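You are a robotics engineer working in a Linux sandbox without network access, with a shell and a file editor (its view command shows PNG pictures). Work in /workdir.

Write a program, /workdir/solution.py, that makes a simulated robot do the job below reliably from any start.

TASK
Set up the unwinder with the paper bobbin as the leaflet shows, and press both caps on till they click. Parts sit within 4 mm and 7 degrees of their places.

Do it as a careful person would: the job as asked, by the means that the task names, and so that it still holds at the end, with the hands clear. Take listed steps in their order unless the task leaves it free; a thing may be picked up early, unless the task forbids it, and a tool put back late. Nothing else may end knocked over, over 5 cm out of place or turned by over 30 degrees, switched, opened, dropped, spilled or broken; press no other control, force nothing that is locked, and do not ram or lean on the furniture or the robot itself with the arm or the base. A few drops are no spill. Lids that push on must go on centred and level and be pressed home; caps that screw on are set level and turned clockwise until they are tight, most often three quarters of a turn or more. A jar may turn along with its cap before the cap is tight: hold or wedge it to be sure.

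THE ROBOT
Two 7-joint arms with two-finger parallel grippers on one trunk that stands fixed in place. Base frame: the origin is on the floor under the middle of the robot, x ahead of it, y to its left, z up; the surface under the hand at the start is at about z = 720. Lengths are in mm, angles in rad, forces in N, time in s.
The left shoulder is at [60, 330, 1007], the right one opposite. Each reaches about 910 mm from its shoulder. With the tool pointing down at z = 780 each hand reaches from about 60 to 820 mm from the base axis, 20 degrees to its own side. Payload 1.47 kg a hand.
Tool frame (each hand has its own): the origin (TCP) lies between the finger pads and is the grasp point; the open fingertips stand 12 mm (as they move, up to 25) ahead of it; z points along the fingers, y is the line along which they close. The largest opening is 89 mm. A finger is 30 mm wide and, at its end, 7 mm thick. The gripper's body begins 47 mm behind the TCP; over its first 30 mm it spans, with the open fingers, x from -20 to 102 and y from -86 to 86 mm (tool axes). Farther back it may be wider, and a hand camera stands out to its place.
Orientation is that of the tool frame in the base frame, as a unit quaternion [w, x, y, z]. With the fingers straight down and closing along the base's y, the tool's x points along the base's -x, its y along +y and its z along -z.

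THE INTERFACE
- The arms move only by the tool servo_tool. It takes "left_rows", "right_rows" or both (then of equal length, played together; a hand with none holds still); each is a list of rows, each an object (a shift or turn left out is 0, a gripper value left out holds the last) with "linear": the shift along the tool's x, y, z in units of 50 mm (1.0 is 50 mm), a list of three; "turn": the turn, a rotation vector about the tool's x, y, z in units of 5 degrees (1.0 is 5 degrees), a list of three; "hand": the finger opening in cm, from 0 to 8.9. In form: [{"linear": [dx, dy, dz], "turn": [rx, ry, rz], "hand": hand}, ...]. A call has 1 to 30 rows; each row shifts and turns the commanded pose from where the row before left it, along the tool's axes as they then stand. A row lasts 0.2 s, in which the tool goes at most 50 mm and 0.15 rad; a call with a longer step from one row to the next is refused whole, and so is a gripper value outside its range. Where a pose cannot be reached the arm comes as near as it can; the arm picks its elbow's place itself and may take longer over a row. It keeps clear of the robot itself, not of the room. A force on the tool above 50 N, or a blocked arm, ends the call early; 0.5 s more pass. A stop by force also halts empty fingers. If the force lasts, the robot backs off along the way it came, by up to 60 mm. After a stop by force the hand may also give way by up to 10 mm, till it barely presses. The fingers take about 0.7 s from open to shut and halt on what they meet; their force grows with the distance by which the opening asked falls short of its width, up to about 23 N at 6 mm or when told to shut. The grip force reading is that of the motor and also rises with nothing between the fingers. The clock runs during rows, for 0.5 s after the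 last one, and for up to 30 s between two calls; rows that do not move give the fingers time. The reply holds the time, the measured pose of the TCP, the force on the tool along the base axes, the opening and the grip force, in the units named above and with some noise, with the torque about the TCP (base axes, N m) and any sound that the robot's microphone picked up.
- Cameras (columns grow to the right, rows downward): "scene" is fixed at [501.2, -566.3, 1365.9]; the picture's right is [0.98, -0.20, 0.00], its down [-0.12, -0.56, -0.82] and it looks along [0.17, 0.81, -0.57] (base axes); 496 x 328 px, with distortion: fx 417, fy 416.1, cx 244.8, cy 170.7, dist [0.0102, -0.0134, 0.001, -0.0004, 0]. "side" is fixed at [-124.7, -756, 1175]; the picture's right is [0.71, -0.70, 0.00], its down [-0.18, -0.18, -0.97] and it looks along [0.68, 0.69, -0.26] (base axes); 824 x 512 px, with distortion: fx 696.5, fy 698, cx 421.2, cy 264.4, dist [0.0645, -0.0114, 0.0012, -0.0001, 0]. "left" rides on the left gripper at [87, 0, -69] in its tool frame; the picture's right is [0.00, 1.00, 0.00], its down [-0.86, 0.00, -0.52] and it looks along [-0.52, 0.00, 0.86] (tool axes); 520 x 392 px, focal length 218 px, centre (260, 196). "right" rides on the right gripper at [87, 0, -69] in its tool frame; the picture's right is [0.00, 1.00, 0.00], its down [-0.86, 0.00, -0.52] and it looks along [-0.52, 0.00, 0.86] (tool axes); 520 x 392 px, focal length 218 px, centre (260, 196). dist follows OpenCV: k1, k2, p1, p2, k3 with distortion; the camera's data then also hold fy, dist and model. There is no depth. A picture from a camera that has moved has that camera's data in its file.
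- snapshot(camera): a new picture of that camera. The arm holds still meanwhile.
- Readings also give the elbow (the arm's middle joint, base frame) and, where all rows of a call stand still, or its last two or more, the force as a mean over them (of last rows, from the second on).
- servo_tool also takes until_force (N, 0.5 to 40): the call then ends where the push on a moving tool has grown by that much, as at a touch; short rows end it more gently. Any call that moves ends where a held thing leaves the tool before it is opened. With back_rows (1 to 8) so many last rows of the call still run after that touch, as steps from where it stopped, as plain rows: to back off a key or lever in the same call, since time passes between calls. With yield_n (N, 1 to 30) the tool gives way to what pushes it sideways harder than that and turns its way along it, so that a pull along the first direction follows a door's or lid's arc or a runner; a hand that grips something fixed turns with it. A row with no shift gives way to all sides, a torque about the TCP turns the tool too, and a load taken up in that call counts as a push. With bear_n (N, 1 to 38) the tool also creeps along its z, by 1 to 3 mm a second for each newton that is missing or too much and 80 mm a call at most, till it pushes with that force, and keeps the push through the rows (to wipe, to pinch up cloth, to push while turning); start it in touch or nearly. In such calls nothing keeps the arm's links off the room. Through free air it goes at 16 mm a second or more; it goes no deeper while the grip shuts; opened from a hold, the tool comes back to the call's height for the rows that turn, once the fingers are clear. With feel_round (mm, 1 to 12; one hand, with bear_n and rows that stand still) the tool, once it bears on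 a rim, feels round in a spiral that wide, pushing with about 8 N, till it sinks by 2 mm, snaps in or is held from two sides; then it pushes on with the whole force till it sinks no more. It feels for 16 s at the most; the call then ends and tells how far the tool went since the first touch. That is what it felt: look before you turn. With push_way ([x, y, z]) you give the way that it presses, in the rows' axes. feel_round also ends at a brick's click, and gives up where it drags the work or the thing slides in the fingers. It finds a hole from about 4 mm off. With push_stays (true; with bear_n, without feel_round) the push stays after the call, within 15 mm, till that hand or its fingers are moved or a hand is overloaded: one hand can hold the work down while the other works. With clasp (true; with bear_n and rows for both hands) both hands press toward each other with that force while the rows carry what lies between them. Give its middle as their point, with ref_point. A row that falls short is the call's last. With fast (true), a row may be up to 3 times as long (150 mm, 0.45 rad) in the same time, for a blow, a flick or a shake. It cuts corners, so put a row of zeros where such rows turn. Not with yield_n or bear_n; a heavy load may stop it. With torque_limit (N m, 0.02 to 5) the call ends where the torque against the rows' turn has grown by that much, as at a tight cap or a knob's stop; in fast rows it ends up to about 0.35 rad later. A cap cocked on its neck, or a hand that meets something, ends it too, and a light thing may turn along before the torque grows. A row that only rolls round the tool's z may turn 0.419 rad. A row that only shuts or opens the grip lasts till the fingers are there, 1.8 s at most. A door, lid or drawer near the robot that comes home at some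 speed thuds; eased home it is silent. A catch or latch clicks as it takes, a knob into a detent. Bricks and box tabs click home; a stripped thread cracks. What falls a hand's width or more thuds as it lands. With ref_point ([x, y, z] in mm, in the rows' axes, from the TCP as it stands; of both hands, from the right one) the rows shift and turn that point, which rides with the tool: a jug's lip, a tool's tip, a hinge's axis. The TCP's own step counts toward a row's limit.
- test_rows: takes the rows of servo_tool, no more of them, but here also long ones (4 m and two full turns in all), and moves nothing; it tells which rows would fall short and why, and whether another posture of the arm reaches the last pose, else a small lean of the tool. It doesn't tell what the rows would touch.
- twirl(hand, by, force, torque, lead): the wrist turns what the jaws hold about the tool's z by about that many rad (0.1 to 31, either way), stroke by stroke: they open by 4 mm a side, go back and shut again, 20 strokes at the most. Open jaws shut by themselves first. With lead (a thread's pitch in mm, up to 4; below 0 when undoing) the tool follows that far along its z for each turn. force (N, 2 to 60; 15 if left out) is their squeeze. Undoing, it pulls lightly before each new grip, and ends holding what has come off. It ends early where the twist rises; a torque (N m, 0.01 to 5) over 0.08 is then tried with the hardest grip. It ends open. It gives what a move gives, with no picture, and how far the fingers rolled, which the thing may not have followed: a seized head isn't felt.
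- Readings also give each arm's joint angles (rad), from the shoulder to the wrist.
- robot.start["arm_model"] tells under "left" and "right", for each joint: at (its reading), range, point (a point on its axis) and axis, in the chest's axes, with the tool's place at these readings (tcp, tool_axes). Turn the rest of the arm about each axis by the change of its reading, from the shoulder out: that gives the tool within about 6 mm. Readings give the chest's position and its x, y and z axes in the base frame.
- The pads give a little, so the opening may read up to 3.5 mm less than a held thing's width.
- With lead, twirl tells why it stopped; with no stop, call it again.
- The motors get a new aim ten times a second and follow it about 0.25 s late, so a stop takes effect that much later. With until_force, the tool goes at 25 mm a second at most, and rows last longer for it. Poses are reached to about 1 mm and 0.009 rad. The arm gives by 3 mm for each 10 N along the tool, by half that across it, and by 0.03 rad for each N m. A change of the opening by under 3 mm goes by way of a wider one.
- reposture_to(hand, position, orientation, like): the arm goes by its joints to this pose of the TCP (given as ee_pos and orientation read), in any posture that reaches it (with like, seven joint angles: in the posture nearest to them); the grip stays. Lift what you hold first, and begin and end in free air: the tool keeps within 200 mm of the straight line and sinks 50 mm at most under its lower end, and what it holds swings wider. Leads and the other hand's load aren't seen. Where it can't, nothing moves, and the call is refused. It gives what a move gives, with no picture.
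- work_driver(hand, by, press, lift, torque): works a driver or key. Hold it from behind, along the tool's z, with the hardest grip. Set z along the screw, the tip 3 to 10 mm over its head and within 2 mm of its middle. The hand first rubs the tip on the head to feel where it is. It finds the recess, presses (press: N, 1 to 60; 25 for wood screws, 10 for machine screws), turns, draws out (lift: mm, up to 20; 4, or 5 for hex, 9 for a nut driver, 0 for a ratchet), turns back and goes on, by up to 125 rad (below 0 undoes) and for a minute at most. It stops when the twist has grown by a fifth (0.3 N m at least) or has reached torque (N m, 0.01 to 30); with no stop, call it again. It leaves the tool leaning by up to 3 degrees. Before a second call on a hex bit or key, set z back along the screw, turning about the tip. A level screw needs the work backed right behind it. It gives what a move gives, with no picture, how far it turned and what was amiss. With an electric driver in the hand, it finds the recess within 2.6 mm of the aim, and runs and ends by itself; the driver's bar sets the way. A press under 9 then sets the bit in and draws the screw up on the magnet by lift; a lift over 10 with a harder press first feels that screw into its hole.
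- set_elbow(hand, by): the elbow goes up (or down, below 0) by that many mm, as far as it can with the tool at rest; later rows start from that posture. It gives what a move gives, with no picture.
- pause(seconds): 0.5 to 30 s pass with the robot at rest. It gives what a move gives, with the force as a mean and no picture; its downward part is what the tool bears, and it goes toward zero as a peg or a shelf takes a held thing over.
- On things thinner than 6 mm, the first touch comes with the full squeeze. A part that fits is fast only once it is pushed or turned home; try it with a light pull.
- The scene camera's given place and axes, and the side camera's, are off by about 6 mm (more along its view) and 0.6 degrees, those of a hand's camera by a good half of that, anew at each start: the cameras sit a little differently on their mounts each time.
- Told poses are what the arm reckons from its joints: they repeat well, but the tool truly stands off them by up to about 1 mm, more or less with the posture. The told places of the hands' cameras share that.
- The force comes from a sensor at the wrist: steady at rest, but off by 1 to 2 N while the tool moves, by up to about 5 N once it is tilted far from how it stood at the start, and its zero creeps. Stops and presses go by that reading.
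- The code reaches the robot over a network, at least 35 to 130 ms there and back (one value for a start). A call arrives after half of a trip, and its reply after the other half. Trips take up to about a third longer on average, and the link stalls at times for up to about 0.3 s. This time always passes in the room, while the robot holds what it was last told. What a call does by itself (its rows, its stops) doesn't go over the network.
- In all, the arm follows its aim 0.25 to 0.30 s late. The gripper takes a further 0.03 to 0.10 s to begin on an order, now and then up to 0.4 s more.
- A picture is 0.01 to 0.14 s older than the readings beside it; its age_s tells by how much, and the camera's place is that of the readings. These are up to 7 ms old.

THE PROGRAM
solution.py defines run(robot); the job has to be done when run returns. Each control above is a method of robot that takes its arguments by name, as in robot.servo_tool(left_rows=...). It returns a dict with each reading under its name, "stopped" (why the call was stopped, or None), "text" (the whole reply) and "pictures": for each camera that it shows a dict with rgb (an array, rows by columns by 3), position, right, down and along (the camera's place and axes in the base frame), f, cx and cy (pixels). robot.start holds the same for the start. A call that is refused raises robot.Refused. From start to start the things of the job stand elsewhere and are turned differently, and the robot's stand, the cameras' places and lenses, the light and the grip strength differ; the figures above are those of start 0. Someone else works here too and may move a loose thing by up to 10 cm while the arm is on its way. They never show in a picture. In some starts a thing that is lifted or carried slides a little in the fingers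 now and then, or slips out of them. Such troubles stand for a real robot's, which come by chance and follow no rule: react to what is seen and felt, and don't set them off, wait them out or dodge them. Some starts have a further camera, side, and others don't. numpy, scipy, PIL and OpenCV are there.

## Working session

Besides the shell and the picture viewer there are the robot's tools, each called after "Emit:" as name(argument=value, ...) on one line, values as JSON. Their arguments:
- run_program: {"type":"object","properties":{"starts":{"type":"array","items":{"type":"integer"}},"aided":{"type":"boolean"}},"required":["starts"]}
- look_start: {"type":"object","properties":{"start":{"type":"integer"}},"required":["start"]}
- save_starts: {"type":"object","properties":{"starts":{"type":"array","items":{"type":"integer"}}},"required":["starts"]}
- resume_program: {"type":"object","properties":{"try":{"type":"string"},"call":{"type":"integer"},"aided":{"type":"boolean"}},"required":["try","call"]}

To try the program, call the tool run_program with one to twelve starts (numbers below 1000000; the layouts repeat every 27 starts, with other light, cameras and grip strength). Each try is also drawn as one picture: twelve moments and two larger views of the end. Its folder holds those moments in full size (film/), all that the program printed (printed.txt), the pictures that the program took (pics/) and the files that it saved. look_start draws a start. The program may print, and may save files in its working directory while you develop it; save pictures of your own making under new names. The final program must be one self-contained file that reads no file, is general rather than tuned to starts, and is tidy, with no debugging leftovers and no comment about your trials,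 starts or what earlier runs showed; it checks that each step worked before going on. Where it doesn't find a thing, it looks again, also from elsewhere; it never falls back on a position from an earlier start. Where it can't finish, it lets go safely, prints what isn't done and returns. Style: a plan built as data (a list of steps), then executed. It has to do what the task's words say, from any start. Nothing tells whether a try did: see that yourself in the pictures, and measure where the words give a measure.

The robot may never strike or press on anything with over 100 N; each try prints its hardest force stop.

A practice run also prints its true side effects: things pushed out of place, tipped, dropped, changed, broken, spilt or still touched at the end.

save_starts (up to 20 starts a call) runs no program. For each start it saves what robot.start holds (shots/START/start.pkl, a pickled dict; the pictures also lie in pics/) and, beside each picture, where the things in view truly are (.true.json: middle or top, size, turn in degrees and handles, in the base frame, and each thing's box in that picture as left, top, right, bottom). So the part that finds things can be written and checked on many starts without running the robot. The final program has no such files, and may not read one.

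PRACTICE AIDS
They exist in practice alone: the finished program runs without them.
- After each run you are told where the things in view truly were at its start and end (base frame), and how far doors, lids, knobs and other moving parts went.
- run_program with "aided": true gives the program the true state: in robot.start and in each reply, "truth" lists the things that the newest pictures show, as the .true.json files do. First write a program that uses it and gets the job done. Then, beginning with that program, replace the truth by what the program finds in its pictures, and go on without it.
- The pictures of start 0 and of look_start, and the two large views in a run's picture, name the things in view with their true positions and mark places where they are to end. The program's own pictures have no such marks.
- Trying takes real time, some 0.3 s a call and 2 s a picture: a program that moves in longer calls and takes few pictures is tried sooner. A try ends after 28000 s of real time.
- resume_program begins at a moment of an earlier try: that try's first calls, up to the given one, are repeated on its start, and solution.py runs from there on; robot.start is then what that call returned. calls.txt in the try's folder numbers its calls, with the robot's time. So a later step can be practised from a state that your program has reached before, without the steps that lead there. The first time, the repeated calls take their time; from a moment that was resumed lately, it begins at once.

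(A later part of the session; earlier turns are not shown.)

```bash
cd /workdir && cat src/e_plan.py
```

```text
# ---------------------------------------------------------------- grips
# A grip is given in the part's frame, with the tool coming from +z.

SIDEWAYS = turn(z=-90) @ DOWN
ALL_ROUND = tuple(range(0, 360, 20))


@dataclass(frozen=True, eq=False)
class Grip:
    pose: np.ndarray
    width: float
    tilts: tuple = (0,)     # the turns about the part's axis with which it may be picked, the best first
    slack: float = 12.0     # the fingers come that much wider
    floor: float = 4.0      # and keep that far above what the part lies on
    pitch: float = 0.0      # a part that is put down is let go at that pitch
    skew: tuple = (0, 0, 0)     # the turn that the fingers give the part as they shut
    shut: float = 0.0       # the opening that they are told to take

    @property
    def on_faces(self):
        return abs(self.pose[1, 1]) > 0.9

    @property
    def back_off(self):
        """How far the opened fingers go back along the part's axis before they are drawn away."""
        return 0.0 if self.on_faces else 12.0

    @property
    def for_flat(self):
        """Whether it is meant for a part that lies on its +y face."""
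        return self.tilts is ALL_ROUND


def corner(y, z, lean, width):
    """The tool's pose astride the y axis, leaning along it, with the fingertips' leading corners at (y, z)."""
    return shift(0, y, z) @ turn(x=lean) @ SIDEWAYS @ shift(16, 0, -fingertip(width))


def by_faces(part, clear):
    """The fingers on a part's two faces, their tips that far from its axis."""
    tilts = (25, 35, 15, 45, 5, 55, -5, -15, -25, -35)
    return Grip(shift(z=clear + fingertip(part.length)) @ DOWN, part.length, tilts, slack=20)


def by_rim(part, inset):
    """The fingers across a part's diameter, that far back from the face that goes on first."""
    grips = []
    for lean, tilt in sorted(product((0, 5, 10, 15, 20, 25), (0, 8, 15, 25)), key=lambda pair: pair[0] + 1.5 * pair[1]):
        dip = 32 * math.sin(math.radians(lean))
        depth = min(13.0, part.radius - 5 - dip - (part.radius + 13) * math.sin(math.radians(tilt)))
        if depth + dip * min(part.length / 64, 0.5) >= 2.5:
            pose = corner(part.length / 2 - inset, -depth, lean, 2 * part.radius)
            grips.append(Grip(pose, 2 * part.radius, tuple(dict.fromkeys((tilt, -tilt)))))
    return grips + from_flat(part, inset)


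def from_flat(part, inset, leans=(45, 55, 35), pitch=0):
    """The fingers across the diameter of a part that lies on its face, their corners that far above the table."""
    return [Grip(corner(part.length / 2 - inset, 0, lean, 2 * part.radius), 2 * part.radius, ALL_ROUND, floor=0.5, pitch=pitch)
            for lean in leans]


def by_wall(part, lean, side, pitch):
    """One finger on the rim of a wide part that lies on its face, and the other with its corner in the bore.

    The squeeze is light, since a hard one would wedge the corner out.
    """
    half = 0.27 * part.bore
    inner, slope = math.sqrt(part.bore ** 2 / 4 - half ** 2), math.radians(2 * lean)
    width = part.radius - inner
    pose = corner(half * math.sin(slope) - part.length / 2, -half * math.cos(slope), lean, width)
    return Grip(shift(x=side * (inner + width / 2 + 1)) @ pose, width, ALL_ROUND, slack=0.45 * part.bore, floor=1.0,
                pitch=pitch, shut=width - 2.8)


def astride(part, width, pose, depth, tilt, skew, floor):
    """The grip with the fingertips that far past a pose, or as far as the floor allows. None if it has no hold."""
    turned, pose = turn(*skew) @ turn(y=-tilt), pose @ shift(z=depth - fingertip(width))
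    up = (turned @ pose)[2, :3] * (1, 0, 1)
    for slack in np.arange(8, min(45, OPEN - width), 4):
        x, _, z = up / (up @ up) * max(0, floor - part.radius - lowest(turned @ pose, width + slack))
        if abs(x) > 13 or depth + z < 2.5:
            return None
        if gap(fingers(width + slack) + PALM, turned @ pose @ shift(x, 0, z), [(part.solid, np.eye(4))]) > 3.5:
            return Grip(pose @ shift(x, 0, z), width, (tilt,), slack, 2.0, skew=skew)
    return None


@lru_cache
def for_moving(part):
    """Grips from all sides that serve to move a part that stands on its rim, the plainest first."""
    wide, options = part.radius > 40, []
    for floor, shallow, skew, slope in product((2.5,) if wide else (2.5, 10.5), (0, 1), (0, -15, 15, -30, 30),
                                               (-20, 0, 15, 30, 42, 52, 60, 67)):
        depth, effort = 6 if shallow else 12, 40 * shallow + abs(skew) + abs(slope - 10) / 2 + 3 * floor
        on_faces = shift(z=part.radius - 18 + 6 * shallow if wide else 0.55 * part.radius * shallow) @ DOWN
        on_rim = shift(y=shallow * (part.length / 2 - 3)) @ turn(x=-slope) @ SIDEWAYS
        options += [(effort + abs(cant), astride(part, part.length, on_faces, depth, slope, (cant, 0, skew), floor))
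                    for cant in (0, -18, 18)]
        options += [(effort + abs(tilt), astride(part, 2 * part.radius, on_rim, depth, tilt, (0, 0, skew), floor))
                    for tilt in (0, -15, 15, -30, 30)]
    return [grip for _, grip in sorted(options, key=lambda entry: entry[0]) if grip is not None]


def for_raising(part):
    """Grips that serve to turn a part that lies on its face on to its rim, and others that only move it."""
    if part.radius > 40:
        return [by_wall(part, lean, side, pitch) for lean, pitch in ((45, 0), (35, 0), (60, -90)) for side in (1, -1)]
    grips = []
    for lean, pitch in ((55, 20), (45, 15)) if part.length > part.radius else ():
        back, down = 32 * math.cos(math.radians(lean)), 32 * math.sin(math.radians(lean))
        z = down - part.radius + (2.5 - (1 + back) * math.sin(math.radians(pitch))) / math.cos(math.radians(pitch))
        pose = corner(part.length / 2 - 1, z, lean, 2 * part.radius)
        grips.append(Grip(pose, 2 * part.radius, ALL_ROUND, floor=-1.0, pitch=-pitch))
    return grips + from_flat(part, 2.0, (75, 60, 45, 33, 23), -90)


# ---------------------------------------------------------------- the plan

@dataclass(frozen=True, eq=False)
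class Step:
    """Puts a part on a shaft. seat is the y, in the stand's frame, where its leading face belongs."""
    part: Part
    shaft: Shaft
    seat: float
    grips: list
    side: str               # the arm of choice, and the side of the stand where the part waits
    short: float = 0.0      # fingers on its faces must stop that far before the seat
    regrip: Grip = None     # they go on from there with this grip; without one they push it home

    def place(self, face):
        """The part's pose in the stand's frame with its leading face at that y."""
        return shift(self.shaft.x, face - self.part.length / 2, self.shaft.z)

    @property
    def ledges(self):
        """The y of each edge that the held part has to get over."""
        if self.part is BOBBIN:
            return [self.seat - HUB.length]
        return [y for y in (self.shaft.tip, self.shaft.step) if y < self.seat - self.short - 4]


PLAN = [
    Step(DISC, AXLE, 0.0, [by_faces(DISC, 9.0), *from_flat(DISC, 1.5)], "left", 16.0, by_faces(DISC, 15.5)),
    Step(FLANGE, AXLE, -9.0, [by_faces(FLANGE, 28.0)], "left"),
    Step(HUB, AXLE, -18.0, by_rim(HUB, 8.0), "right"),
    Step(BOBBIN, AXLE, -18.0, [by_faces(BOBBIN, 23.0)], "right", 17.0),
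    Step(FLANGE, AXLE, -63.0, [by_faces(FLANGE, 28.0)], "left", 13.0),
    Step(AXLE_CAP, AXLE, -74.2, by_rim(AXLE_CAP, 3.0), "right"),
    Step(ROLLER, PIN, -9.4, by_rim(ROLLER, 15.0), "left"),
    Step(PIN_CAP, PIN, -72.2, by_rim(PIN_CAP, 2.0), "right"),
]
BEFORE_TIP = 7.0
HOVER = 70.0
RETREAT = 60.0
MARGINS = (3.0, -3.0)   # the room that the hand needs at a pick: as a rule, and where it has to feel its way in
VANTAGES = ((0, 31), (35, 31), (0, 62), (-35, 31), (55, 31), (0, 0), (35, 55), (-35, 55), (35, 5), (-35, 5),
            (-55, 31), (55, 55), (68, 31), (55, 5))     # slants and tilts of the tool for a close look


# ---------------------------------------------------------------- finding a way

@dataclass(eq=False)
class Loose:
    """A part that is not yet put on. Unless it is known, the pose is only where it last was."""
    part: Part
    pose: np.ndarray
    known: bool = True

    @property
    def flat(self):
        return abs(self.pose[2, 1]) > 0.7

    @property
    def ends(self):
        """Its pose with either face leading: first a cap's open face, else the one that looks most toward +y."""
        ends = [standing(*place_of(self.pose @ turn(z=half))) for half in (0, 180)]
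        return ends if self.part.cap else sorted(ends, key=lambda pose: -pose[1, 1])

    @property
    def bottom(self):
        return carry(self.pose, self.part.solid.points)[:, 2].min()

    @property
    def aloft(self):
        return self.bottom > TRAY + 15


@dataclass
class Way:
    """How one arm picks a part and where it takes it: on to its shaft, or to a spot on the table."""
    arm: Arm
    thing: Loose
    place: np.ndarray           # the part's pose, turned as the grip needs it
    grip: Grip
    roll: float = 0.0           # its turn about the shaft
    spot: np.ndarray = None     # the part's pose where it is let go on the table, turned as the grip needs it
    rest: np.ndarray = None     # and the thing's pose once it has come to rest there

    @property
    def tool(self):
        return self.place @ self.grip.pose

    @property
    def opening(self):
        return self.grip.width + self.grip.slack


def choose(options):
    """Of (play, option) pairs, the first with full play, else the one with the most."""
    best = (0.0, None)
    for entry in options:
        best = max(best, entry, key=lambda entry: entry[0])
        if best[0] >= 1:
            break
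    return best if best[0] > 0.2 else (0.0, None)


class Bench:
    """What is known to stand on the bench, and the planning round it."""

    def __init__(self, stand, wall):
        self.stand, self.wall = stand, wall
        self.mounted = []       # the steps that are done
        self.loose = []
        self.failed = []        # the ways that ended in trouble
        self.margin = MARGINS[0]

    def fixed(self):
        return ([(solid, self.stand) for solid in STAND]
                + [(step.part.solid, self.stand @ step.place(step.seat)) for step in self.mounted])

    def lying(self, *but):
        return [(thing.part.solid, thing.pose) for thing in self.loose if thing.known and thing not in but]

    def obstacles(self, *but):
        return self.fixed() + self.lying(*but)

    def is_vacant(self, part, pose):
        """Whether a part could be there, rather than it being something that is known already."""
        return all(solid.distance(carry(inverse(place) @ pose, part.filling)).min() > -2 for solid, place in self.obstacles())

    def in_sight(self, part, pose, eye):
        points = carry(pose, part.filling)
        hidden = [solid.hides(carry(inverse(place), eye), carry(inverse(place), points), 0)
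                  for solid, place in self.obstacles() if apart(place, pose) > 8]
        return np.any(hidden, axis=0).mean() < 0.4

    def is_open(self, arm, tool, obstacles, opening=OPEN):
        """Whether the empty hand can come down to a pose with room to spare."""
        return (lowest(tool, opening) > TABLE + 50 and arm.linkage.play(tool) > 0.5
                and all(self.room(shift(z=z) @ tool, opening, obstacles) > 20 for z in (0, 50, 100)))

    def vantages(self, arm, part, pose):
        """Tool poses from which a part can be seen, each from another side and as near as there is room for."""
        obstacles = self.obstacles() + [(part.solid, pose)]
        for slant, tilt in VANTAGES:
            tools = (looking(pose[:3, 3], distance + part.radius, turn(x=slant) @ facing(tilt)) for distance in (200, 250, 310))
            yield from islice((tool for tool in tools if self.in_sight(part, pose, (tool @ MOUNT)[:3, 3])
                               and self.is_open(arm, tool, obstacles)), 1)

    def is_across(self, arm, tool):
        """Whether a pose is so far over that the other arm may be in the way."""
        return tool[1, 3] < -80 if arm.side == "left" else tool[1, 3] > self.stand[1, 3] + 80

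    def room(self, tool, opening, obstacles):
        """How far the hand keeps from the obstacles and from the wall."""
        solids = fingers(opening) + BODY
        reach = max(carry(tool, hand_points(opening))[:, 1].max(), carry(tool, (0, 0, -250))[1] + 80)
        return min(gap(solids, tool, obstacles), self.wall - 15 - reach)

    def pick_play(self, way):
        """The arm's play at a pick, up to 1; 0 if the hand has no room there."""
        tool, obstacles = way.tool, self.obstacles(way.thing)
        hover = tool @ shift(z=-HOVER)
        floor = min(TRAY, way.thing.bottom) + way.grip.floor
        if not (handy(tool) and way.arm.linkage.spans(tool) and lowest(tool, way.opening) > floor):
            return 0.0
        poses = [tool, tool @ shift(z=-35), *(shift(z=z) @ hover for z in (0, 40, 80))]
        if any(self.room(pose, way.opening, obstacles) < (self.margin if k < 2 else 3) for k, pose in enumerate(poses)):
            return 0.0
        play = way.arm.linkage.play(tool, hover)
        if play == 0 or self.lift(way.thing.part, inverse(way.grip.pose), tool, way.grip.width, obstacles) is None:
            return 0.0
        failed = [other.tool for other in self.failed if other.arm is way.arm and apart(other.place, way.place) < 10]
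        doubts = (self.is_across(way.arm, tool) + max(0, len(failed) - 1)
                  + sum(np.linalg.norm(turn_between(tool, other)) < 4 for other in failed))
        return play * 0.75 ** doubts

    def picks(self, arm, thing, grip, ends):
        """The best way to pick a part with a grip, with its play."""
        ways = [Way(arm, thing, end @ turn(*grip.skew) @ turn(y=-tilt), grip) for end in ends for tilt in grip.tilts
                if (end[2, 1] < -0.7 if grip.for_flat else not thing.flat)]
        ways.sort(key=lambda way: abs(bearing(way.tool)[2]) if grip.for_flat else 0)
        return choose((self.pick_play(way), way) for way in ways)

    def put_play(self, way, step, obstacles):
        """The arm's play along the shaft; 0 if the hand or the part has no room there."""
        grip, short = (step.regrip, 0) if step.regrip and way.grip.on_faces else (way.grip, step.short * way.grip.on_faces)
        first, last = (self.stand @ step.place(face) @ turn(y=-way.roll) for face in (step.shaft.tip - BEFORE_TIP, step.seat - short))
        start, end = first @ way.grip.pose, last @ grip.pose
        out = last @ shift(y=-grip.back_off) @ grip.pose
        away = out @ shift(z=-RETREAT)
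        tools = [start, *between(start, last @ way.grip.pose, 40)[:-1], end, *between(out, away, 12),
                 *between(away, shift(z=90) @ away, 30)]
        if (gap([step.part.solid], first, obstacles) < 5 or lowest(start, grip.width + 6) < TABLE + 25
                or any(self.room(tool, grip.width + 6, obstacles) < 5 for tool in tools)
                or any(self.room(tool, grip.width + (2.5 if grip.on_faces else 6), self.fixed()) < 1 for tool in tools)):
            return 0.0
        return way.arm.linkage.play(start, end)

    def direct(self, arms, step, thing):
        """A way to take a part straight to its shaft, or None."""
        def options():
            ends = thing.ends[:1] if step.part.cap else thing.ends
            for end, arm, grip in product(ends, sorted(arms, key=lambda arm: arm.side != step.side), step.grips):
                play, way = self.picks(arm, thing, grip, [end])
                if way is not None:
                    puts = [replace(way, roll=roll) for roll in (25, 35, 15, 45, 55, 65, 75)]
                    later, way = choose((self.put_play(put, step, self.lying(thing)), put) for put in puts)
                    yield min(play, later), way

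        return choose(options())[1]

    def would_serve(self, arms, step, thing, moved, pose):
        """Whether a thing would have a direct way if it, or another one, were moved to a pose."""
        before, moved.pose = moved.pose, pose
        way = self.direct(arms, step, thing)
        moved.pose = before
        return way is not None

    def picks_to_move(self, arms, thing):
        grips = for_raising(thing.part) if thing.flat else for_moving(thing.part)
        picks = []
        for grip, arm in product(grips, arms):
            picks.append(self.picks(arm, thing, grip, thing.ends))
            if sum(play for play, _ in picks) > 10:
                break
        return [way for _, way in sorted(picks, key=lambda entry: -entry[0])[:8] if way is not None]

    def puts(self, way, spots):
        """The ways to go on from a pick to one of the spots (x, y)."""
        part, obstacles, pitch = way.thing.part, self.obstacles(way.thing), way.grip.pitch
        rolls = (25, 0) if way.grip.on_faces and part.radius > 40 else dict.fromkeys((0, way.grip.tilts[0]))
        back = turn(z=180 if way.place[:3, 1] @ way.thing.pose[:3, 1] < 0 else 0)
        for (x, y), yaw, roll in product(spots, (0, 180, -30, 150, 30, 210, -60, 120, 60, 240, -90, 90), rolls):
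            spot = standing(x, y, TABLE + part.height(pitch), yaw, pitch) @ turn(y=-roll)
            tool = spot @ way.grip.pose
            if (handy(tool) and not self.is_across(way.arm, tool)
                    and lowest(tool, way.opening) > TABLE + 1 and gap([part.solid], spot, obstacles) > 20
                    and all(self.room(pose, way.opening, obstacles) > 20 for pose in (tool, tool @ shift(z=-70)))
                    and way.arm.linkage.play(tool, shift(z=80) @ tool) > 0.6):
                yield replace(way, spot=spot, rest=resting(part, spot @ back, TABLE))

    def aside(self, picks, spots, serves):
        """A way to put a part down at one of the spots such that serves(its pose there) holds, or None."""
        return next((way for pick in picks for way in islice(self.puts(pick, spots), 0, 30, 3) if serves(way.rest)), None)

    def lift(self, part, held, tool, width, obstacles):
        """The way out for a part at a pick: straight up if that is free, else first sideways. None if there is none."""
        least = min(2.0, gap([part.solid], tool @ held, obstacles) - 2)
        ways = (-tool[:3, 2] * (1, 1, 0.3), np.array([0, -1, 0.1]), np.array([-1, 0, 0.1]))
        for distance, way in [(0, ways[0]), *product((30, 60, 90), ways)]:
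            out = shift(*way * distance / np.linalg.norm(way)) @ tool
            if all(gap([part.solid], pose @ held, obstacles) > least and self.room(pose, width, obstacles) > self.margin - 1
                   for pose in between(tool, out, 15) + between(out, shift(z=120) @ out, 20)):
                return out
        return None

    def route(self, arm, part, held, start, goal):
        """The corners of the lowest way between two tool poses on which the hand and its part keep clear."""
        obstacles = self.obstacles()

        def at(tool, underside):
            bottom = min(carry(tool @ held, part.solid.points)[:, 2].min(), lowest(tool, arm.width))
            return arm.overhead(tool, tool[2, 3] + underside - bottom)

        def clear(tool):
            margin = min(15, 3 + min(apart(tool, start), apart(tool, goal)) / 4)
            return min(gap([part.solid], tool @ held, obstacles), self.room(tool, arm.width, obstacles)) > margin

        for underside in np.arange(TRAY + 45, TRAY + 200, 12):
            corners = [at(tool, underside) for tool in (start, halfway(start, goal), goal)]
            if all(clear(tool) for a, b in zip(corners, corners[1:]) for tool in between(a, b, 20)):
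                break
        return corners
```

```bash
cd /workdir && cat src/f_job.py
```

```text
# ---------------------------------------------------------------- the job

CLEAR = 980.0       # with its tool point at this height the empty hand clears everything on the bench
FAIR = 0.2          # the least fit that counts as a sighting
GOOD = 0.35         # and as a measurement
LOOKOUTS = {"left": 240, "right": -270}     # the y, in the stand's frame, of the bench on either side
SEARCHES = ((240, 0), (-30, 0), (-270, 0), (-60, 45), (110, -25), (-470, 0), (380, 20))     # y and slant
ANY_PITCH = (0, 25, 50, 70, 90)
AROUND = [(radius * math.sin(angle), 0, radius * math.cos(angle)) for radius, count in ((0, 1), (2.3, 6), (4.6, 10))
          for angle in np.arange(count) * 2 * math.pi / count]      # where a bore is felt for


class Job:
    def __init__(self, robot):
        self.left, self.right = self.arms = [Arm(robot, "left"), Arm(robot, "right")]
        self.bench = None
        self.busy = self.right  # the arm that is not parked
        self.held = None        # the part's pose in the tool's frame, while it is held

    # ------------------------------------------------------------ getting about

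    def park(self):
        y = self.left.stand[1, 3] + 250 if self.busy is self.left else -330
        self.travel(self.busy, shift(400, y, 1060) @ facing(15))

    def travel(self, arm, pose, opening=OPEN):
        """Takes the empty hand up, across and down to a pose, once the other one is out of the way."""
        if self.busy is not arm:
            self.park()
        self.busy = arm
        if arm.pose[2, 3] < CLEAR - 5:
            arm.move(arm.overhead(arm.aim, CLEAR))
        arm.swing(arm.overhead(pose, CLEAR))
        arm.move(pose, opening=opening)

    def look_from(self, arm, pose, opening=OPEN):
        self.travel(arm, pose, opening)
        return arm.look()

    # ------------------------------------------------------------ finding the stand

    def find_stand(self):
        for arm in self.arms:
            y = arm.aim[1, 3]
            if abs(y) > 375:
                arm.move(shift(y=math.copysign(330, y) - y) @ arm.aim)
        for y in (200, 50, 300):
            overview = self.look_from(self.left, shift(550, y, 1060) @ facing(28))
            place = stand_guess(overview)
            if place is not None and self.measure_stand(self.left, standing(*place)):
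                overview.mount = self.left.mount
                self.bench = Bench(self.left.stand, wall_beside(overview, self.left.stand))
                self.left.linkage.widest = self.bench.wall - 85
                if any(self.measure_stand(self.right, self.bench.stand, extra) for extra in (0, 30)):
                    return
        raise GiveUp("the stand was not found")

    def measure_stand(self, arm, rough, extra=0):
        """Fixes where the stand is for this arm, and how its camera is mounted."""
        target, turned = carry(rough, (-25, -45, 80)), 0 if arm is self.left else 25
        poses = [arm.overhead(looking(target, distance + extra, facing(tilt, yaw + turned)), 890)
                 for tilt, yaw, distance in ((30, 0, 230), (60, 10, 215), (40, 50, 215), (20, 15, 205))]
        views = [self.look_from(arm, poses[0])]
        for pose in poses[1:]:
            arm.move(pose)
            views.append(arm.look())
        place, mount, share = calibrate(views, place_of(rough)[:4])
        note('stand', arm.side, place, (inverse(MOUNT) @ mount)[:3, 3], share)  #dbg
        if share > 0.45:
            arm.stand, arm.mount = standing(*place), mount
        return share > 0.45

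    # ------------------------------------------------------------ finding the parts

    def overlook(self, y, slant=0):
        """A view of the bench round that y of the stand's frame, and the middles of the squares in it."""
        arm = self.left if y > -50 else self.right
        pose = looking(carry(self.bench.stand, (-80, y, 0)), 360, turn(x=slant) @ facing(28))
        tiles = [carry(self.bench.stand, (x, y + dy, 0))[:2] for x in range(-175, 245, 40) for dy in range(-220, 240, 40)]
        return self.look_from(arm, arm.overhead(pose, 0)), tiles

    def survey(self, side):
        """Notes where the parts wait on the tray on one side."""
        view, tiles = self.overlook(LOOKOUTS[side])
        parts = [step.part for step in PLAN if step.side == side]
        for part in dict.fromkeys(parts):
            found = locate(view, part, TRAY, tiles, attitudes(part, 45), self.bench.fixed())
            note('  cand', part.name, *[(place_of(pose)[:4], round(quality, 2)) for pose, quality in found[:2]])  #dbg
            poses = [pose for pose, quality in found if quality > FAIR and self.bench.is_vacant(part, pose)]
            poses = sorted(poses[:parts.count(part)], key=lambda pose: -pose[1, 3])
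            self.bench.loose += [Loose(part, pose) for pose in poses]
            self.bench.loose += [Loose(part, self.bench.stand @ shift(y=LOOKOUTS[side]), known=False)
                                 for _ in range(parts.count(part) - len(poses))]

    def sightings(self, thing):
        """Poses in which a part may lie: the one where it last was, then those from a search of the whole bench."""
        bench, part = self.bench, thing.part
        if not thing.aloft:
            yield thing.pose
        last = (inverse(bench.stand) @ thing.pose)[1, 3]
        for y, slant in sorted(SEARCHES, key=lambda entry: abs(entry[0] - last) + 5 * abs(entry[1])):
            view, tiles = self.overlook(y, slant)
            found = locate(view, part, TABLE + 4, tiles, attitudes(part, 90, ANY_PITCH), bench.obstacles())
            note('  cand', part.name, *[(place_of(pose), round(quality, 2)) for pose, quality in found[:3]])  #dbg
            yield from (pose for pose, quality in found[:4] if quality > 0.15 and bench.is_vacant(part, pose))

    def hunt(self, thing):
        """Finds a part again, and makes it the next of its kind to be taken. A poor likeness is the last resort."""
        bench, examined, found, best = self.bench, [], None, FAIR
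        for pose in self.sightings(thing):
            if sum(apart(pose, other) < 15 for other in examined) < (2 if apart(pose, thing.pose) < 15 else 1):
                examined.append(pose)
                seen, quality = self.examine(thing.part, pose)
                if quality > best and bench.is_vacant(thing.part, seen):
                    found, best = seen, quality
            if best > GOOD:
                break
        if found is None:
            raise GiveUp(f"the {thing.part.name} was not found")
        thing.pose, thing.known = found, True
        bench.loose.append(bench.loose.pop(bench.loose.index(thing)))

    def examine(self, part, pose):
        """Looks closely from several sides at what may be the part. Gives its pose and how well it fits."""
        bench, others = self.bench, self.bench.obstacles()
        arms = self.arms if pose[1, 3] > 0 else self.arms[::-1]
        arm, tools = max(((arm, list(islice(bench.vantages(arm, part, pose), 4))) for arm in arms), key=lambda entry: len(entry[1]))
        views = []
        for tool in tools:
            with suppress(Trouble):
                views.append(self.look_from(arm, tool))
        if len(views) < 2:
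            return pose, 0.0
        guesses = [guess for view in views for guess in
                   search(view, part, TABLE + 4, round_about(pose), attitudes(part, 90, ANY_PITCH))[:3]]
        seen, quality = pin_down(views, part, [pose, *guesses], others)
        seen = right_way_round(views, part, seen)
        note('examine', part.name, len(views), place_of(seen), quality, 'true', true_miss(part, seen), true_tilt(part, seen), [round(hollowness(view, part, seen), 2) for view in views] if part.cap else '')  #dbg
        return seen, quality

    def inspect(self, way):
        """Measures a part from two sides, ending with the fingers before it. Gives its pose, or None."""
        arm, part, pose, bench = way.arm, way.thing.part, way.thing.pose, self.bench
        hover, others = way.tool @ shift(z=-HOVER), bench.obstacles(way.thing)
        above = shift(z=20) @ hover
        asides = (looking(pose[:3, 3], 230, turn(*way_round) @ shift(*-hover[:3, 3]) @ hover)
                  for way_round in ((20, 0, 0), (0, -22, 0), (-20, 0, 0), (0, 22, 0)))
        aside = next((tool for tool in asides if bench.is_open(arm, tool, others, way.opening)
                      and bench.in_sight(part, pose, (tool @ MOUNT)[:3, 3])
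                      and all(bench.room(on_way, way.opening, others) > 8 for on_way in between(tool, above, 20))),
                     shift(z=60) @ hover)
        views = [self.look_from(arm, aside, way.opening)]
        arm.move(above, hover)
        views.append(arm.look())
        if not any(bench.in_sight(part, pose, view.camera[:3, 3]) for view in views):
            return pose
        turns = attitudes(part, 90, (90 if way.thing.flat else 0,))
        guesses = search(views[1], part, way.thing.bottom, round_about(pose), turns)[:2]
        seen, quality = pin_down(views, part, [pose, *guesses], others)
        note('hover', part.name, arm.side, bearing(way.tool), way.roll, place_of(seen), (seen - pose)[:3, 3], turn_between(pose, aligned(seen, pose)), quality, 'true', true_miss(part, aligned(seen, pose)), way.grip.skew)  #dbg
        if part.cap: note('hollow', [round(hollowness(view, part, aligned(seen, pose)), 3) for view in views])  #dbg
        return right_way_round(views, part, aligned(seen, pose)) if quality > 0.75 * FAIR else None

    # ------------------------------------------------------------ choosing what to do

    def choose_way(self, step):
        """A way to take the step's part to its shaft, or else to move a part so that there will be one."""
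        bench = self.bench
        for thing in [thing for thing in bench.loose if not thing.known]:
            self.hunt(thing)
        thing = [thing for thing in bench.loose if thing.part is step.part][-1]
        for bench.margin in MARGINS:
            way = bench.direct(self.arms, step, thing) or self.detour(step, thing)
            if way is not None:
                return way
        raise GiveUp(f"the {step.part.name} lies where no hand can take it")

    def detour(self, step, thing):
        """A way to move a part that cannot be taken straight to its shaft, or one that hinders it; or None."""
        bench, arms = self.bench, self.arms
        others = sorted((other for other in bench.loose if other is not thing), key=lambda other: apart(other.pose, thing.pose))
        blockers = [other for other in others if bench.would_serve(arms, step, thing, other, shift(z=-1000))]
        for moved in [*blockers[:1], thing]:
            way = self.way_aside(moved, lambda rest: bench.would_serve(arms, step, thing, moved, rest))
            if way is not None:
                return way
        for moved in [thing] + [other for other in others if apart(other.pose, thing.pose) < 180]:
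            way = self.way_aside(moved, lambda rest: min(apart(rest, thing.pose), apart(rest, bench.stand)) > 180)
            if way is not None:
                return way
        return None

    def way_aside(self, thing, serves):
        """A way to put a part down on a bare spot of the table such that serves(its pose there) holds, or None."""
        bench, part = self.bench, thing.part
        picks, last = bench.picks_to_move(self.arms, thing), (inverse(bench.stand) @ thing.pose)[1, 3]
        for y in sorted((240, -30, -300), key=lambda y: abs(y - last)) if picks else ():
            view, tiles = self.overlook(y)
            spots = [tile + (0, dy) for tile in tiles for dy in (0, 20) if abs(tile[0] - bench.stand[0, 3]) < 125]
            spots = bare_spots(view, spots, max(0.6 * part.radius, part.length / 2) + 25, part, thing.pose)
            spots.sort(key=lambda tile: math.dist(tile, thing.pose[:2, 3]) + abs(tile[0] - bench.stand[0, 3] + 30))
            note('spots', y, len(spots), len(picks))  #dbg
            way = bench.aside(picks, spots, serves)
            if way is not None:
                return way
        return None

    # ------------------------------------------------------------ holding a part

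    def pick(self, way):
        """Takes a part up. Gives False if it is gone, or lies so differently that another way must be chosen."""
        arm, thing, bench = way.arm, way.thing, self.bench
        expected, seen = thing.pose, self.inspect(way)
        thing.pose = expected if seen is None else seen
        thing.known = seen is not None and apart(seen, expected) < 8
        if not thing.known or np.linalg.norm(turn_between(seen, expected)) > 15:
            return False
        way.place = seen @ inverse(expected) @ way.place
        arm.move(way.tool @ shift(z=-45))
        short = arm.feel(way.tool, 5, 3)
        if short > (3.5 if thing.flat else np.clip(thing.part.radius - 7.5, 3.5, 8)):
            arm.retreat(50)
            raise Trouble("the fingers met something on their way to it")
        arm.retreat(1.0 if short > 2 else 0.0)
        self.held, thing.known = inverse(arm.pose) @ way.place, False
        arm.grip(way.grip.shut)
        note('gripped', arm.width, way.grip.width, (inverse(way.tool) @ arm.pose)[:3, 3])  #dbg
        self.check_grip(way)
        out = bench.lift(thing.part, self.held, arm.aim, way.grip.width, bench.obstacles())
        out = arm.aim if out is None else out
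        arm.move(out, shift(z=15) @ out, step=5)
        arm.move(shift(z=45) @ out, step=10)
        return True

    def check_grip(self, way):
        """A part that is only to be moved may sit in the fingers in any way."""
        if not (way.arm.width > 4 if way.spot is not None else -4 < way.arm.width - way.grip.width < 3):
            raise Lost("it is not between the fingers")

    def measure_held(self, way, least=2.2):
        """Finds out how the part sits in the fingers, and how well it is seen. Smaller changes are not believed."""
        arm, part = way.arm, way.thing.part
        self.check_grip(way)
        expected = arm.pose @ self.held
        seen, quality = seen_in_hand(arm.look(), part, expected, way.grip.on_faces, self.bench.fixed())
        mouth = shift(y=part.length / 2)
        note('in hand', (inverse(expected) @ seen)[:3, 3], turn_between(expected, seen), quality, 'true', true_miss(part, expected))  #dbg
        if quality > GOOD and apart(seen @ mouth, expected @ mouth) > least:
            self.held = inverse(arm.pose) @ seen
        return quality

    def bring(self, way, goal, short):
        """Carries the held part toward a tool pose, and stops that far above it if it comes from above."""
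        arm = way.arm
        corners = self.bench.route(arm, way.thing.part, self.held, arm.aim, goal)
        way.thing.pose = corners[1] @ self.held
        note('route', corners[0][2, 3] - arm.aim[2, 3], corners[-1][2, 3] - goal[2, 3])  #dbg
        maybe_drop(self, way, corners, goal)  #dbg
        arm.move(*corners, shift(z=min(short, corners[-1][2, 3] - goal[2, 3])) @ goal, step=25)
        arm.lift_elbow()
        self.check_grip(way)

    def put_down(self, way, spot, rest):
        """Lets the held part go at one pose, from which it comes to rest at the other."""
        self.bring(way, spot @ inverse(self.held), 25)
        self.measure_held(way, 0)
        tool = spot @ inverse(self.held)
        if way.arm.feel(shift(z=10) @ tool, 5, 3) < 3:
            way.arm.feel(shift(z=-6) @ tool, 3, 1.5)
        note('down', (way.arm.pose - tool)[:3, 3], way.arm.force)  #dbg
        way.thing.pose = rest
        self.let_go(way)

    def let_go(self, way):
        arm = way.arm
        out = shift(*(arm.aim @ self.held)[:3, 1] * -way.grip.back_off) @ arm.aim
        self.held = None
        arm.grip(arm.width + min(6.5, way.grip.slack))
        arm.move(out, step=6)
        arm.retreat(RETREAT)

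    # ------------------------------------------------------------ putting it on

    def on_shaft(self, step, way, face):
        """The tool's pose that has the held part on the shaft's line, with its leading face at that y."""
        return way.arm.stand @ step.place(face) @ turn(y=-way.roll) @ inverse(self.held)

    def face(self, step, arm):
        """The y of the held part's leading face."""
        return carry(inverse(arm.stand) @ arm.pose @ self.held, (0, step.part.length / 2, 0))[1]

    def offer(self, step, way):
        """Carries the part to just before the tip of its shaft."""
        if self.measure_held(way) < FAIR and sum(other.thing is way.thing for other in self.bench.failed) < 3:
            raise Trouble("it does not sit in the fingers as it should")
        goal = self.on_shaft(step, way, step.shaft.tip - BEFORE_TIP)
        self.bring(way, goal, 15)
        if apart(way.arm.aim, goal) > 1:
            if way.arm.feel(goal, 6, 5) > 4:
                raise Trouble("something is in the way before the shaft")
            way.arm.rest()
        way.thing.pose = goal @ self.held
        self.measure_held(way)

    def get_over(self, step, way, ledge):
        """Gets the part's bore over an edge of the shaft, feeling round if it does not go at once."""
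        arm, held = way.arm, self.held
        for offset in AROUND:
            self.held = held @ shift(*offset)
            arm.move(self.on_shaft(step, way, ledge - 5), step=5)
            for force in (5, 9):
                arm.push(ledge + 8 - self.face(step, arm), force, 1.5)
                note('enter', ledge, np.array(offset), force, self.face(step, arm) - ledge, arm.force)  #dbg
                if self.face(step, arm) > ledge + 4.5:
                    return
            arm.move(arm.along(ledge - 5 - self.face(step, arm)), step=5)
            self.check_grip(way)
        self.held = held
        raise Trouble("it does not go on to the shaft")

    def slide(self, step, arm, short):
        """Slides the held part up to its seat, or to that far before it, or at least till the shaft bears it."""
        goal = step.seat - short
        for force in (6, 9, 12, 15):
            arm.push(goal - self.face(step, arm) + (0 if short else force), force, 2.5)
            note('slide', step.part.name, force, self.face(step, arm) - goal, arm.force)  #dbg
            if self.face(step, arm) > step.seat + 4.5:
                raise Trouble("it has missed the shaft")
            if self.face(step, arm) > goal - 2:
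                return
        if self.face(step, arm) - step.part.length / 2 < step.shaft.tip + 3:
            raise Trouble("it sticks on the shaft")

    def regrip(self, step, way):
        """Takes a part on its shaft nearer to its rim, where the fingers pass what it is to lie against."""
        arm, face = way.arm, self.face(step, way.arm)
        arm.grip(way.grip.width + 3.2)
        self.held = inverse(step.regrip.pose)
        arm.move(self.on_shaft(step, way, face), step=3)
        arm.grip(0)
        self.check_grip(way)

    def seat(self, step, way):
        """Takes the part along its shaft as far as the fingers can go."""
        arm = way.arm
        for ledge in step.ledges:
            self.get_over(step, way, ledge)
        if step.part.cap:
            self.snap_on(step, arm, lambda: step.seat - self.face(step, arm))
        else:
            self.slide(step, arm, step.short * way.grip.on_faces)
        if step.regrip and way.grip.on_faces:
            self.regrip(step, way)
            self.slide(step, arm, 0)

    def snap_on(self, step, arm, remaining):
        """Presses a cap till it clicks. remaining() tells how far it still has to go."""
        for force in (8, 14, 20, 28):
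            if not arm.clicked and remaining() > -5:
                arm.push(remaining() + force, force, 1.5)
                note('snap', step.part.name, force, remaining(), arm.force, arm.clicked)  #dbg
        if not arm.clicked:
            raise Trouble("it does not click")

    def take_back(self, step, way):
        """Draws the held part off its shaft and lays it where it came from."""
        arm = way.arm
        x, y, z = (inverse(arm.stand @ step.place(step.shaft.tip - BEFORE_TIP)) @ arm.pose @ self.held)[:3, 3]
        if math.hypot(x, z) < 15 and y > 0 and arm.push(-y, 15, 4) > 4:
            raise Trouble("it sticks on the shaft")
        self.put_down(way, way.place, way.place)

    def push_home(self, step, short):
        """Pushes a part that hangs that far before its seat home, with the fingertips beside its bore."""
        width = 0 if step.part.cap else step.part.bore + 6

        def tool(arm, roll, face):
            return arm.stand @ step.place(face) @ turn(y=-roll) @ corner(-step.part.length / 2, -2, 20, width)

        options = product(sorted(self.arms, key=lambda arm: arm is not self.busy), (25, 35, 45, 15))
        _, (arm, roll) = choose((0.25 + arm.linkage.play(tool(arm, roll, step.seat)), (arm, roll)) for arm, roll in options)
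        start, home = tool(arm, roll, step.seat - short - 10), tool(arm, roll, step.seat)
        away = shift(*(arm.stand @ turn(y=-roll))[:3, 2] * 50) @ start
        self.travel(arm, away, width)
        try:
            if arm.feel(start, 6, 5) > 4:
                raise Trouble("the fingers met something before it")
            arm.push(short + 20, 8, 2)
            note('push', (inverse(home) @ arm.pose)[:3, 3])  #dbg
            if step.part.cap:
                self.snap_on(step, arm, lambda: (home - arm.pose)[:3, 3] @ arm.stand[:3, 1])
        finally:
            arm.move(arm.along(min(0, (start - arm.aim)[:3, 3] @ arm.stand[:3, 1])), away, step=15)

    def shortfall(self, step):
        """How far before its seat a part is seen on its shaft; None if it is not seen there."""
        arm = self.busy
        seated = arm.stand @ step.place(step.seat)
        for slant, tips in ((None, [0]), (20, [0, -14, 14]), (-10, [0, -14, 14])):
            starts = [(0, -y, 0, tip, 0, 0) for y in np.arange(0, step.seat - step.shaft.tip, 3) for tip in tips]
            view = arm.look() if slant is None else self.look_from(
                arm, looking(seated[:3, 3], 190 + step.part.radius, turn(x=slant) @ facing(45)))
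            seen, quality = refit(view, step.part, seated, (0.5, 5, 0.5, 2, 0.01, 2), starts, self.bench.fixed())
            note('seated', step.part.name, (inverse(seated) @ seen)[:3, 3], turn_between(seated, seen), quality)  #dbg
            if quality > GOOD:
                return -(inverse(seated) @ seen)[1, 3]
        return None

    def is_home(self, step):
        """Makes sure that a part on its shaft is at its seat. Gives False if it is not on the shaft."""
        for _ in range(4):
            short = self.shortfall(step)
            if short is None:
                return False
            if any(arm.clicked for arm in self.arms) if step.part.cap else short < 2.8:
                return True
            self.push_home(step, max(short, 0))
        raise GiveUp(f"the {step.part.name} does not go home")

    # ------------------------------------------------------------ working through the plan

    def attempt(self, step, way):
        """Does what the way says."""
        if not self.pick(way):
            return
        if way.spot is not None:
            self.put_down(way, way.spot, way.rest)
            return
        for arm in self.arms:
            arm.clicked = False
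        self.offer(step, way)
        self.seat(step, way)
        self.let_go(way)

    def recover(self, step, way, trouble):
        """Leaves the hand empty and free after something went wrong."""
        print(f"{step.part.name}: {trouble}")
        note('TROUBLE', trouble)  #dbg
        arm = self.busy
        if way is not None:
            self.bench.failed.append(way)
            way.thing.known = False
        with suppress(Trouble):
            if self.held is not None and arm.width > 2 and apart(arm.pose, way.tool) > 10:
                self.take_back(step, way)
        with suppress(Trouble):
            if self.held is not None and arm.width > 2:
                arm.grip(arm.width + min(6, way.grip.slack))
        self.held = None
        with suppress(Trouble):
            arm.retreat(40)

    def carry_out(self, step):
        bench = self.bench
        for _ in range(20):
            way = None
            astray = [thing for thing in bench.loose if thing.part is step.part and thing.aloft and not thing.known]
            try:
                if astray and self.is_home(step):
                    bench.loose.remove(astray[-1])
                    bench.mounted.append(step)
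                    return
                way = self.choose_way(step)
                self.attempt(step, way)
            except Trouble as trouble:
                self.recover(step, way, trouble)
        raise GiveUp(f"the {step.part.name} could not be put on")

    def run(self):
        self.find_stand()
        for side in ("right", "left"):
            self.survey(side)
        for step in PLAN:
            self.carry_out(step)


def run(robot):
    job = Job(robot)
    try:
        job.run()
    except (Trouble, GiveUp) as trouble:
        note('GIVE UP', trouble)  #dbg
        done = job.bench.mounted if job.bench else []
        print(f"Stopped: {trouble}. Not put on: {', '.join(step.part.name for step in PLAN if step not in done)}.")
    if job.bench is not None:
        with suppress(Trouble):
            job.park()
```

```bash
cd /workdir && cat dev/lib.py dev/cams.py dev/ed.py dev/col.py; cat build.py; cat dev/dbg.py; ls tries 2>/dev/null | tail -30; ls
```

```text
import glob,pickle,time,sys
sys.path.insert(0,'/workdir/dev')
exec(''.join(open(f).read() for f in sorted(glob.glob('/workdir/src/*.py'))))
def note(*a): pass
from truth import truth
from PIL import Image
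np.set_printoptions(precision=2,suppress=True,linewidth=170)
def pose_of(st,h):
    T=shift(*st[h+'_ee_pos']); T[:3,:3]=Rotation.from_quat(st[h+'_orientation'],scalar_first=True).as_matrix(); return T
def oldview(f,mount=MOUNT):
    d=pickle.load(open(f,'rb')); h,p=list(d['pictures'].items())[0]
    v=View(p,pose_of(d['state'],h),d['state'][h+'_gripper_width'],mount); v.rgb=p['rgb']; return v
def overlay(v,items,sc=3,im=None):
    if im is None: im=cv2.resize(v.rgb,None,fx=sc,fy=sc,interpolation=cv2.INTER_CUBIC)
    for solid,pose in items:
        seen=inverse(v.camera)@pose
        for p in v.project(carry(seen,outline_points(v,solid,seen,3)[0])):
            cv2.circle(im,tuple(np.clip(((p+.5)*sc-.5)*16,-1e5,1e5).astype(int)),14,(255,0,255),-1,cv2.LINE_AA,4)
    return im
PARTS={p.name:p for p in (DISC,FLANGE,HUB,BOBBIN,AXLE_CAP,ROLLER,PIN_CAP)}

def view(run,n):
    d=pickle.load(open(sorted(glob.glob(f'/workdir/runs/{run}*'))[0]+'/v%03d.pkl'%n,'rb'))
    v=View(d['pic'],d['tool'],d['width'],d['mount'],d['tc']); v.rgb=d['pic']['rgb']; v.d=d; return v
import glob,pickle,numpy as np,cv2,sys
from PIL import Image
np.set_printoptions(precision=2,suppress=True,linewidth=170)
R=[]
for f in sorted(glob.glob('/workdir/shots/*/pics/000_*.png')+glob.glob('/workdir/runs/02[04]*/pics/000_*.png')+glob.glob('/workdir/runs/01[78]*/pics/000_*.png')):
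    im=np.array(Image.open(f).convert('RGB')).astype(np.float32); l=np.log(cv2.GaussianBlur(im,(0,0),1)+6)
    r,b=l[...,0]-l[...,1],l[...,2]-l[...,1]; s=r+b; m=s<np.percentile(s,8)
    g=im[...,1]; noise=np.median(np.abs(g-cv2.medianBlur(g,3))[m].mean()); gr=np.hypot(*np.gradient(cv2.GaussianBlur(g,(0,0),0.5)))
    sharp=np.percentile(gr,99.5)/np.percentile(np.hypot(*np.gradient(cv2.GaussianBlur(g,(0,0),2))),99.5)
    R.append((f,np.median(r[m]),np.median(b[m]),np.median(l[...,1][m]),noise,sharp,(im.max(2)>253).mean()))
A=np.array([x[1:] for x in R]); print(len(R)); print(np.percentile(A,[0,1,5,50,95,99,100],axis=0).T)
pick=[]
for c,k in ((0,5),(1,3),(2,2),(3,2),(4,2),(5,1)):
    o=np.argsort(A[:,c]); pick+=list(o[-k:])+(list(o[:k]) if c in(0,1,2,4) else [])
pick=list(dict.fromkeys(pick))[:24]
W=Image.new('RGB',(260*6,196*4))
for k,i in enumerate(pick):
    print(k,R[i][0].split('/')[-3],R[i][0].split('_')[-1][:-4],A[i]); W.paste(Image.open(R[i][0]).convert('RGB').resize((260,196)),(k%6*260,k//6*196))
W.save('/workdir/m1.png')
import re
def sub(f, a, b, n=1):
    p='/workdir/src/'+f; s=open(p).read()
    assert s.count(a)>=1, (f, a)
    assert n==0 or s.count(a)==n, (f, s.count(a), a)
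    open(p,'w').write(s.replace(a,b))
def redef(f, name, text):
    """replace a whole def/class (at any indent) by text"""
    p='/workdir/src/'+f; L=open(p).read().split('\n')
    idx=[i for i,l in enumerate(L) if re.match(r'\s*(def|class) %s\b'%name,l)]
    assert len(idx)==1,(name,idx)
    i=idx[0]; ind=len(L[i])-len(L[i].lstrip()); j=i+1
    while j<len(L) and (not L[j].strip() or len(L[j])-len(L[j].lstrip())>ind): j+=1
    while not L[j-1].strip(): j-=1
    new=text.strip('\n').split('\n') if text.strip() else []
    if not new:
        while j<len(L) and not L[j].strip(): j+=1
    open(p,'w').write('\n'.join(L[:i]+new+L[j:]))

A,B,C,D,E,F='a_head.py','b_things.py','c_vision.py','d_arm.py','e_plan.py','f_job.py'
exec(open('/workdir/dev/lib.py').read())
import re,os
from multiprocessing import Pool
def one(f):
    run=f.split('/')[-2]; L=open(f).read().split('\n'); n=0; out=[]; hs=set()
    for l in L:
        m=re.search(r'view (\d+)',l)
        if m: n=int(m.group(1))
        m=re.search(r'hover (\w+ \w+) \w+ \[.*?\] \S+ \[(.*?)\].*\] ([\d.]+) true',l)
        if m and m.group(1) not in hs and float(m.group(3))>0.2:
            hs.add(m.group(1)); part=PARTS[m.group(1)]; pose=standing(*map(float,m.group(2).split()))
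            for k in (n-1,n):
                d=pickle.load(open(os.path.dirname(f)+'/v%03d.pkl'%k,'rb')); v=View(d['pic'],d['tool'],d['width'],d['mount'],d['tc'])
                o=Outline(v,[part.solid],part.colour,lambda x:inverse(v.camera)@pose)
                pts=carry(o.seen(0),part.filling); sh=o.shown(pts)
                if sh.sum()<20: continue
                t=pixels_at(v.tint,v.project(pts[sh])[None])[0]-v.table_colour
                out.append((part.name,run,k,t,support(o,0),filled(o,part,0),v.table_colour))
    return out
with Pool(2) as P: R=sum(P.map(one,sorted(glob.glob('/workdir/runs/01[5-8]*/log.txt')+glob.glob('/workdir/runs/020*/log.txt'))),[])
pickle.dump(R,open('/tmp/col.pkl','wb'))
for name,part in PARTS.items():
    r=[x for x in R if x[0]==name]; M=np.array([np.median(x[3],0) for x in r]); A=np.concatenate([x[3] for x in r])
    print(name,len(r),COLOURS[part.colour],'\n   med',np.median(M,0),'between',M.std(0),'all',np.median(A,0),(np.percentile(A,84,0)-np.percentile(A,16,0))/2,'support',np.percentile([x[4] for x in r],[0,5,50]),'filled',np.percentile([x[5] for x in r],[0,5,50]))
for x in sorted([x for x in R if x[0]=='wooden hub'],key=lambda x:x[4]*x[5])[:8]: print(x[1],x[2],np.median(x[3],0),round(x[4],2),round(x[5],2),x[6])
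for x in sorted([x for x in R if x[0]=='paper bobbin'],key=lambda x:x[4]*x[5])[:5]: print(x[1],x[2],np.median(x[3],0),round(x[4],2),round(x[5],2),x[6])
import glob,sys
final='final' in sys.argv
parts=[open(f).read() for f in sorted(glob.glob('/workdir/src/*.py'))]
if not final: parts.insert(1,'\n'+open('/workdir/dev/dbg.py').read())
for a in sys.argv[1:]:
    if a.endswith('.py'): parts.append(open(a).read())
    if '=' in a: parts.append('\n'+a+'\n')
s=''.join(parts)
if final: s=''.join(l for l in s.splitlines(True) if not l.rstrip().endswith('#dbg'))
compile(s,'solution.py','exec'); open('/workdir/solution.py','w').write(s); print(len(s.splitlines()),'lines')
import pickle, time
np.set_printoptions(precision=1, suppress=True, linewidth=200)
_LOG = {'n': 0, 'f': None, 't': 0, 'truth': None}
def note(*a):
    if _LOG['f'] is None: _LOG['f'] = open('log.txt', 'w')
    print('%6.1f' % _LOG['t'], *[round(float(x), 2) if isinstance(x, (float, np.floating)) else x for x in a], file=_LOG['f'], flush=True)
def log_reply(arm, reply):
    _LOG['t'] = reply['time_s']
    extra = [l for l in reply['text'].split('\n') if not l.startswith(('left', 'right', 'chest', 'time_s', 'stops so far', 'stopped', 'truth'))]
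    note('   .', arm.side[0], arm.pose[:3, 3], 'F', arm.force, 'w', arm.width, 'j', arm.joints, ('FELT ' + reply['stopped'][-42:] if 'as was asked' in reply['stopped'] else reply['stopped']) if reply['stopped'] else '', ' | '.join(extra)[:200])
def log_view(arm, reply):
    _LOG['n'] += 1
    p = reply['pictures'][arm.side]
    _LOG['truth'] = reply.get('truth')
    pickle.dump({'pic': {k: p[k] for k in ('rgb', 'f', 'cx', 'cy')}, 'tool': arm.pose, 'width': arm.width, 'mount': arm.mount, 'stand': arm.stand,
                 'side': arm.side, 'truth': reply.get('truth'), 'tc': arm.table_colour}, open('v%03d.pkl' % _LOG['n'], 'wb'))
    note('   view', _LOG['n'])
def true_place(part, near):
    t = _LOG['truth'] or []
    t = t['things'] if isinstance(t, dict) else t
    c = [np.array(x['centre']) for x in t if x['name'] == part.name]
    return min(c, key=lambda p: np.linalg.norm(p - near)) if c else np.full(3, np.nan)
def true_miss(part, pose):
    return carry(inverse(pose), true_place(part, pose[:3, 3]))
def true_tilt(part, pose):
    t = _LOG['truth'] or []
    t = t['things'] if isinstance(t, dict) else t
    c = [x for x in t if x['name'] == part.name]
    return min(c, key=lambda x: np.linalg.norm(np.array(x['centre']) - pose[:3, 3]))['tilt'] if c else None
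ROLL = 0
DROP = {}   # step index -> chance of a forced drop (practice only)
def maybe_drop(job, way, corners, goal):
    import random
    arm = way.arm
    rng = _LOG.setdefault('rng', random.Random(int(abs(arm.robot.start['left_ee_pos'][0] * 1000)) + len(DROP)))
    k = len(job.bench.mounted)
    if way.spot is not None or k in _LOG.setdefault('dropped', []): return
    _LOG['dropped'].append(k)
    if rng.random() >= DROP.get(k, 0): return
    path = arm.line([*corners, goal], 25)[:27]
    n = rng.randrange(len(path))
    part = way.thing.part
    if rng.random() < 0.5:
        arm.move(*corners, shift(z=min(15, corners[-1][2, 3] - goal[2, 3])) @ goal, step=25)
        path = [shift(rng.uniform(-12, 12), rng.uniform(-6, 0), 0) @ arm.aim] * 3; n = 0
    elif part.radius < 30 and rng.random() < ROLL:
        for _ in range(30):
            x, y, yaw = rng.uniform(-90, 90), rng.uniform(-170, -140), rng.uniform(-80, 80)
            at = arm.stand @ standing(x, y, part.radius + 16, yaw) @ turn(y=-way.roll * way.grip.on_faces)
            way_ = at[:3, 0] * (1, 1, 0); way_ = way_ / np.linalg.norm(way_) * np.sign(way_[1])
            tool = at @ inverse(job.held); end = shift(*way_ * 36) @ tool
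            obs = job.bench.obstacles()
            if abs(yaw) > 40 and handy(tool) and arm.linkage.play(tool, end) > 0.4 and lowest(tool, 50) > TABLE + 8 and min(job.bench.room(p, way.grip.width + 10, obs) for p in (tool, end)) > 8:
                arm.move(*job.bench.route(arm, part, job.held, arm.aim, tool), tool, step=25)
                path = arm.line([end], 12); n = 0
                break
    poses = [arm.aim] + path[:n + 3]
    rows = [{"linear": ((inverse(a) @ b)[:3, 3] / 50).tolist(), "turn": (turn_between(a, b) / 5).tolist()} for a, b in zip(poses, poses[1:])]
    rows[n]['hand'] = (way.grip.width + 10) / 10
    note('DROP', way.thing.part.name, n, len(path))
    arm.read(arm.robot.servo_tool(**{f"{arm.side}_rows": rows})); arm.aim = arm.pose
    raise Lost('dropped on purpose')
all.txt
build.py
dev
m1.png
m2.png
m3.png
pics
runs
shots
solution.py
src
src_012
src_015
src_017
src_018
src_023
start0
```

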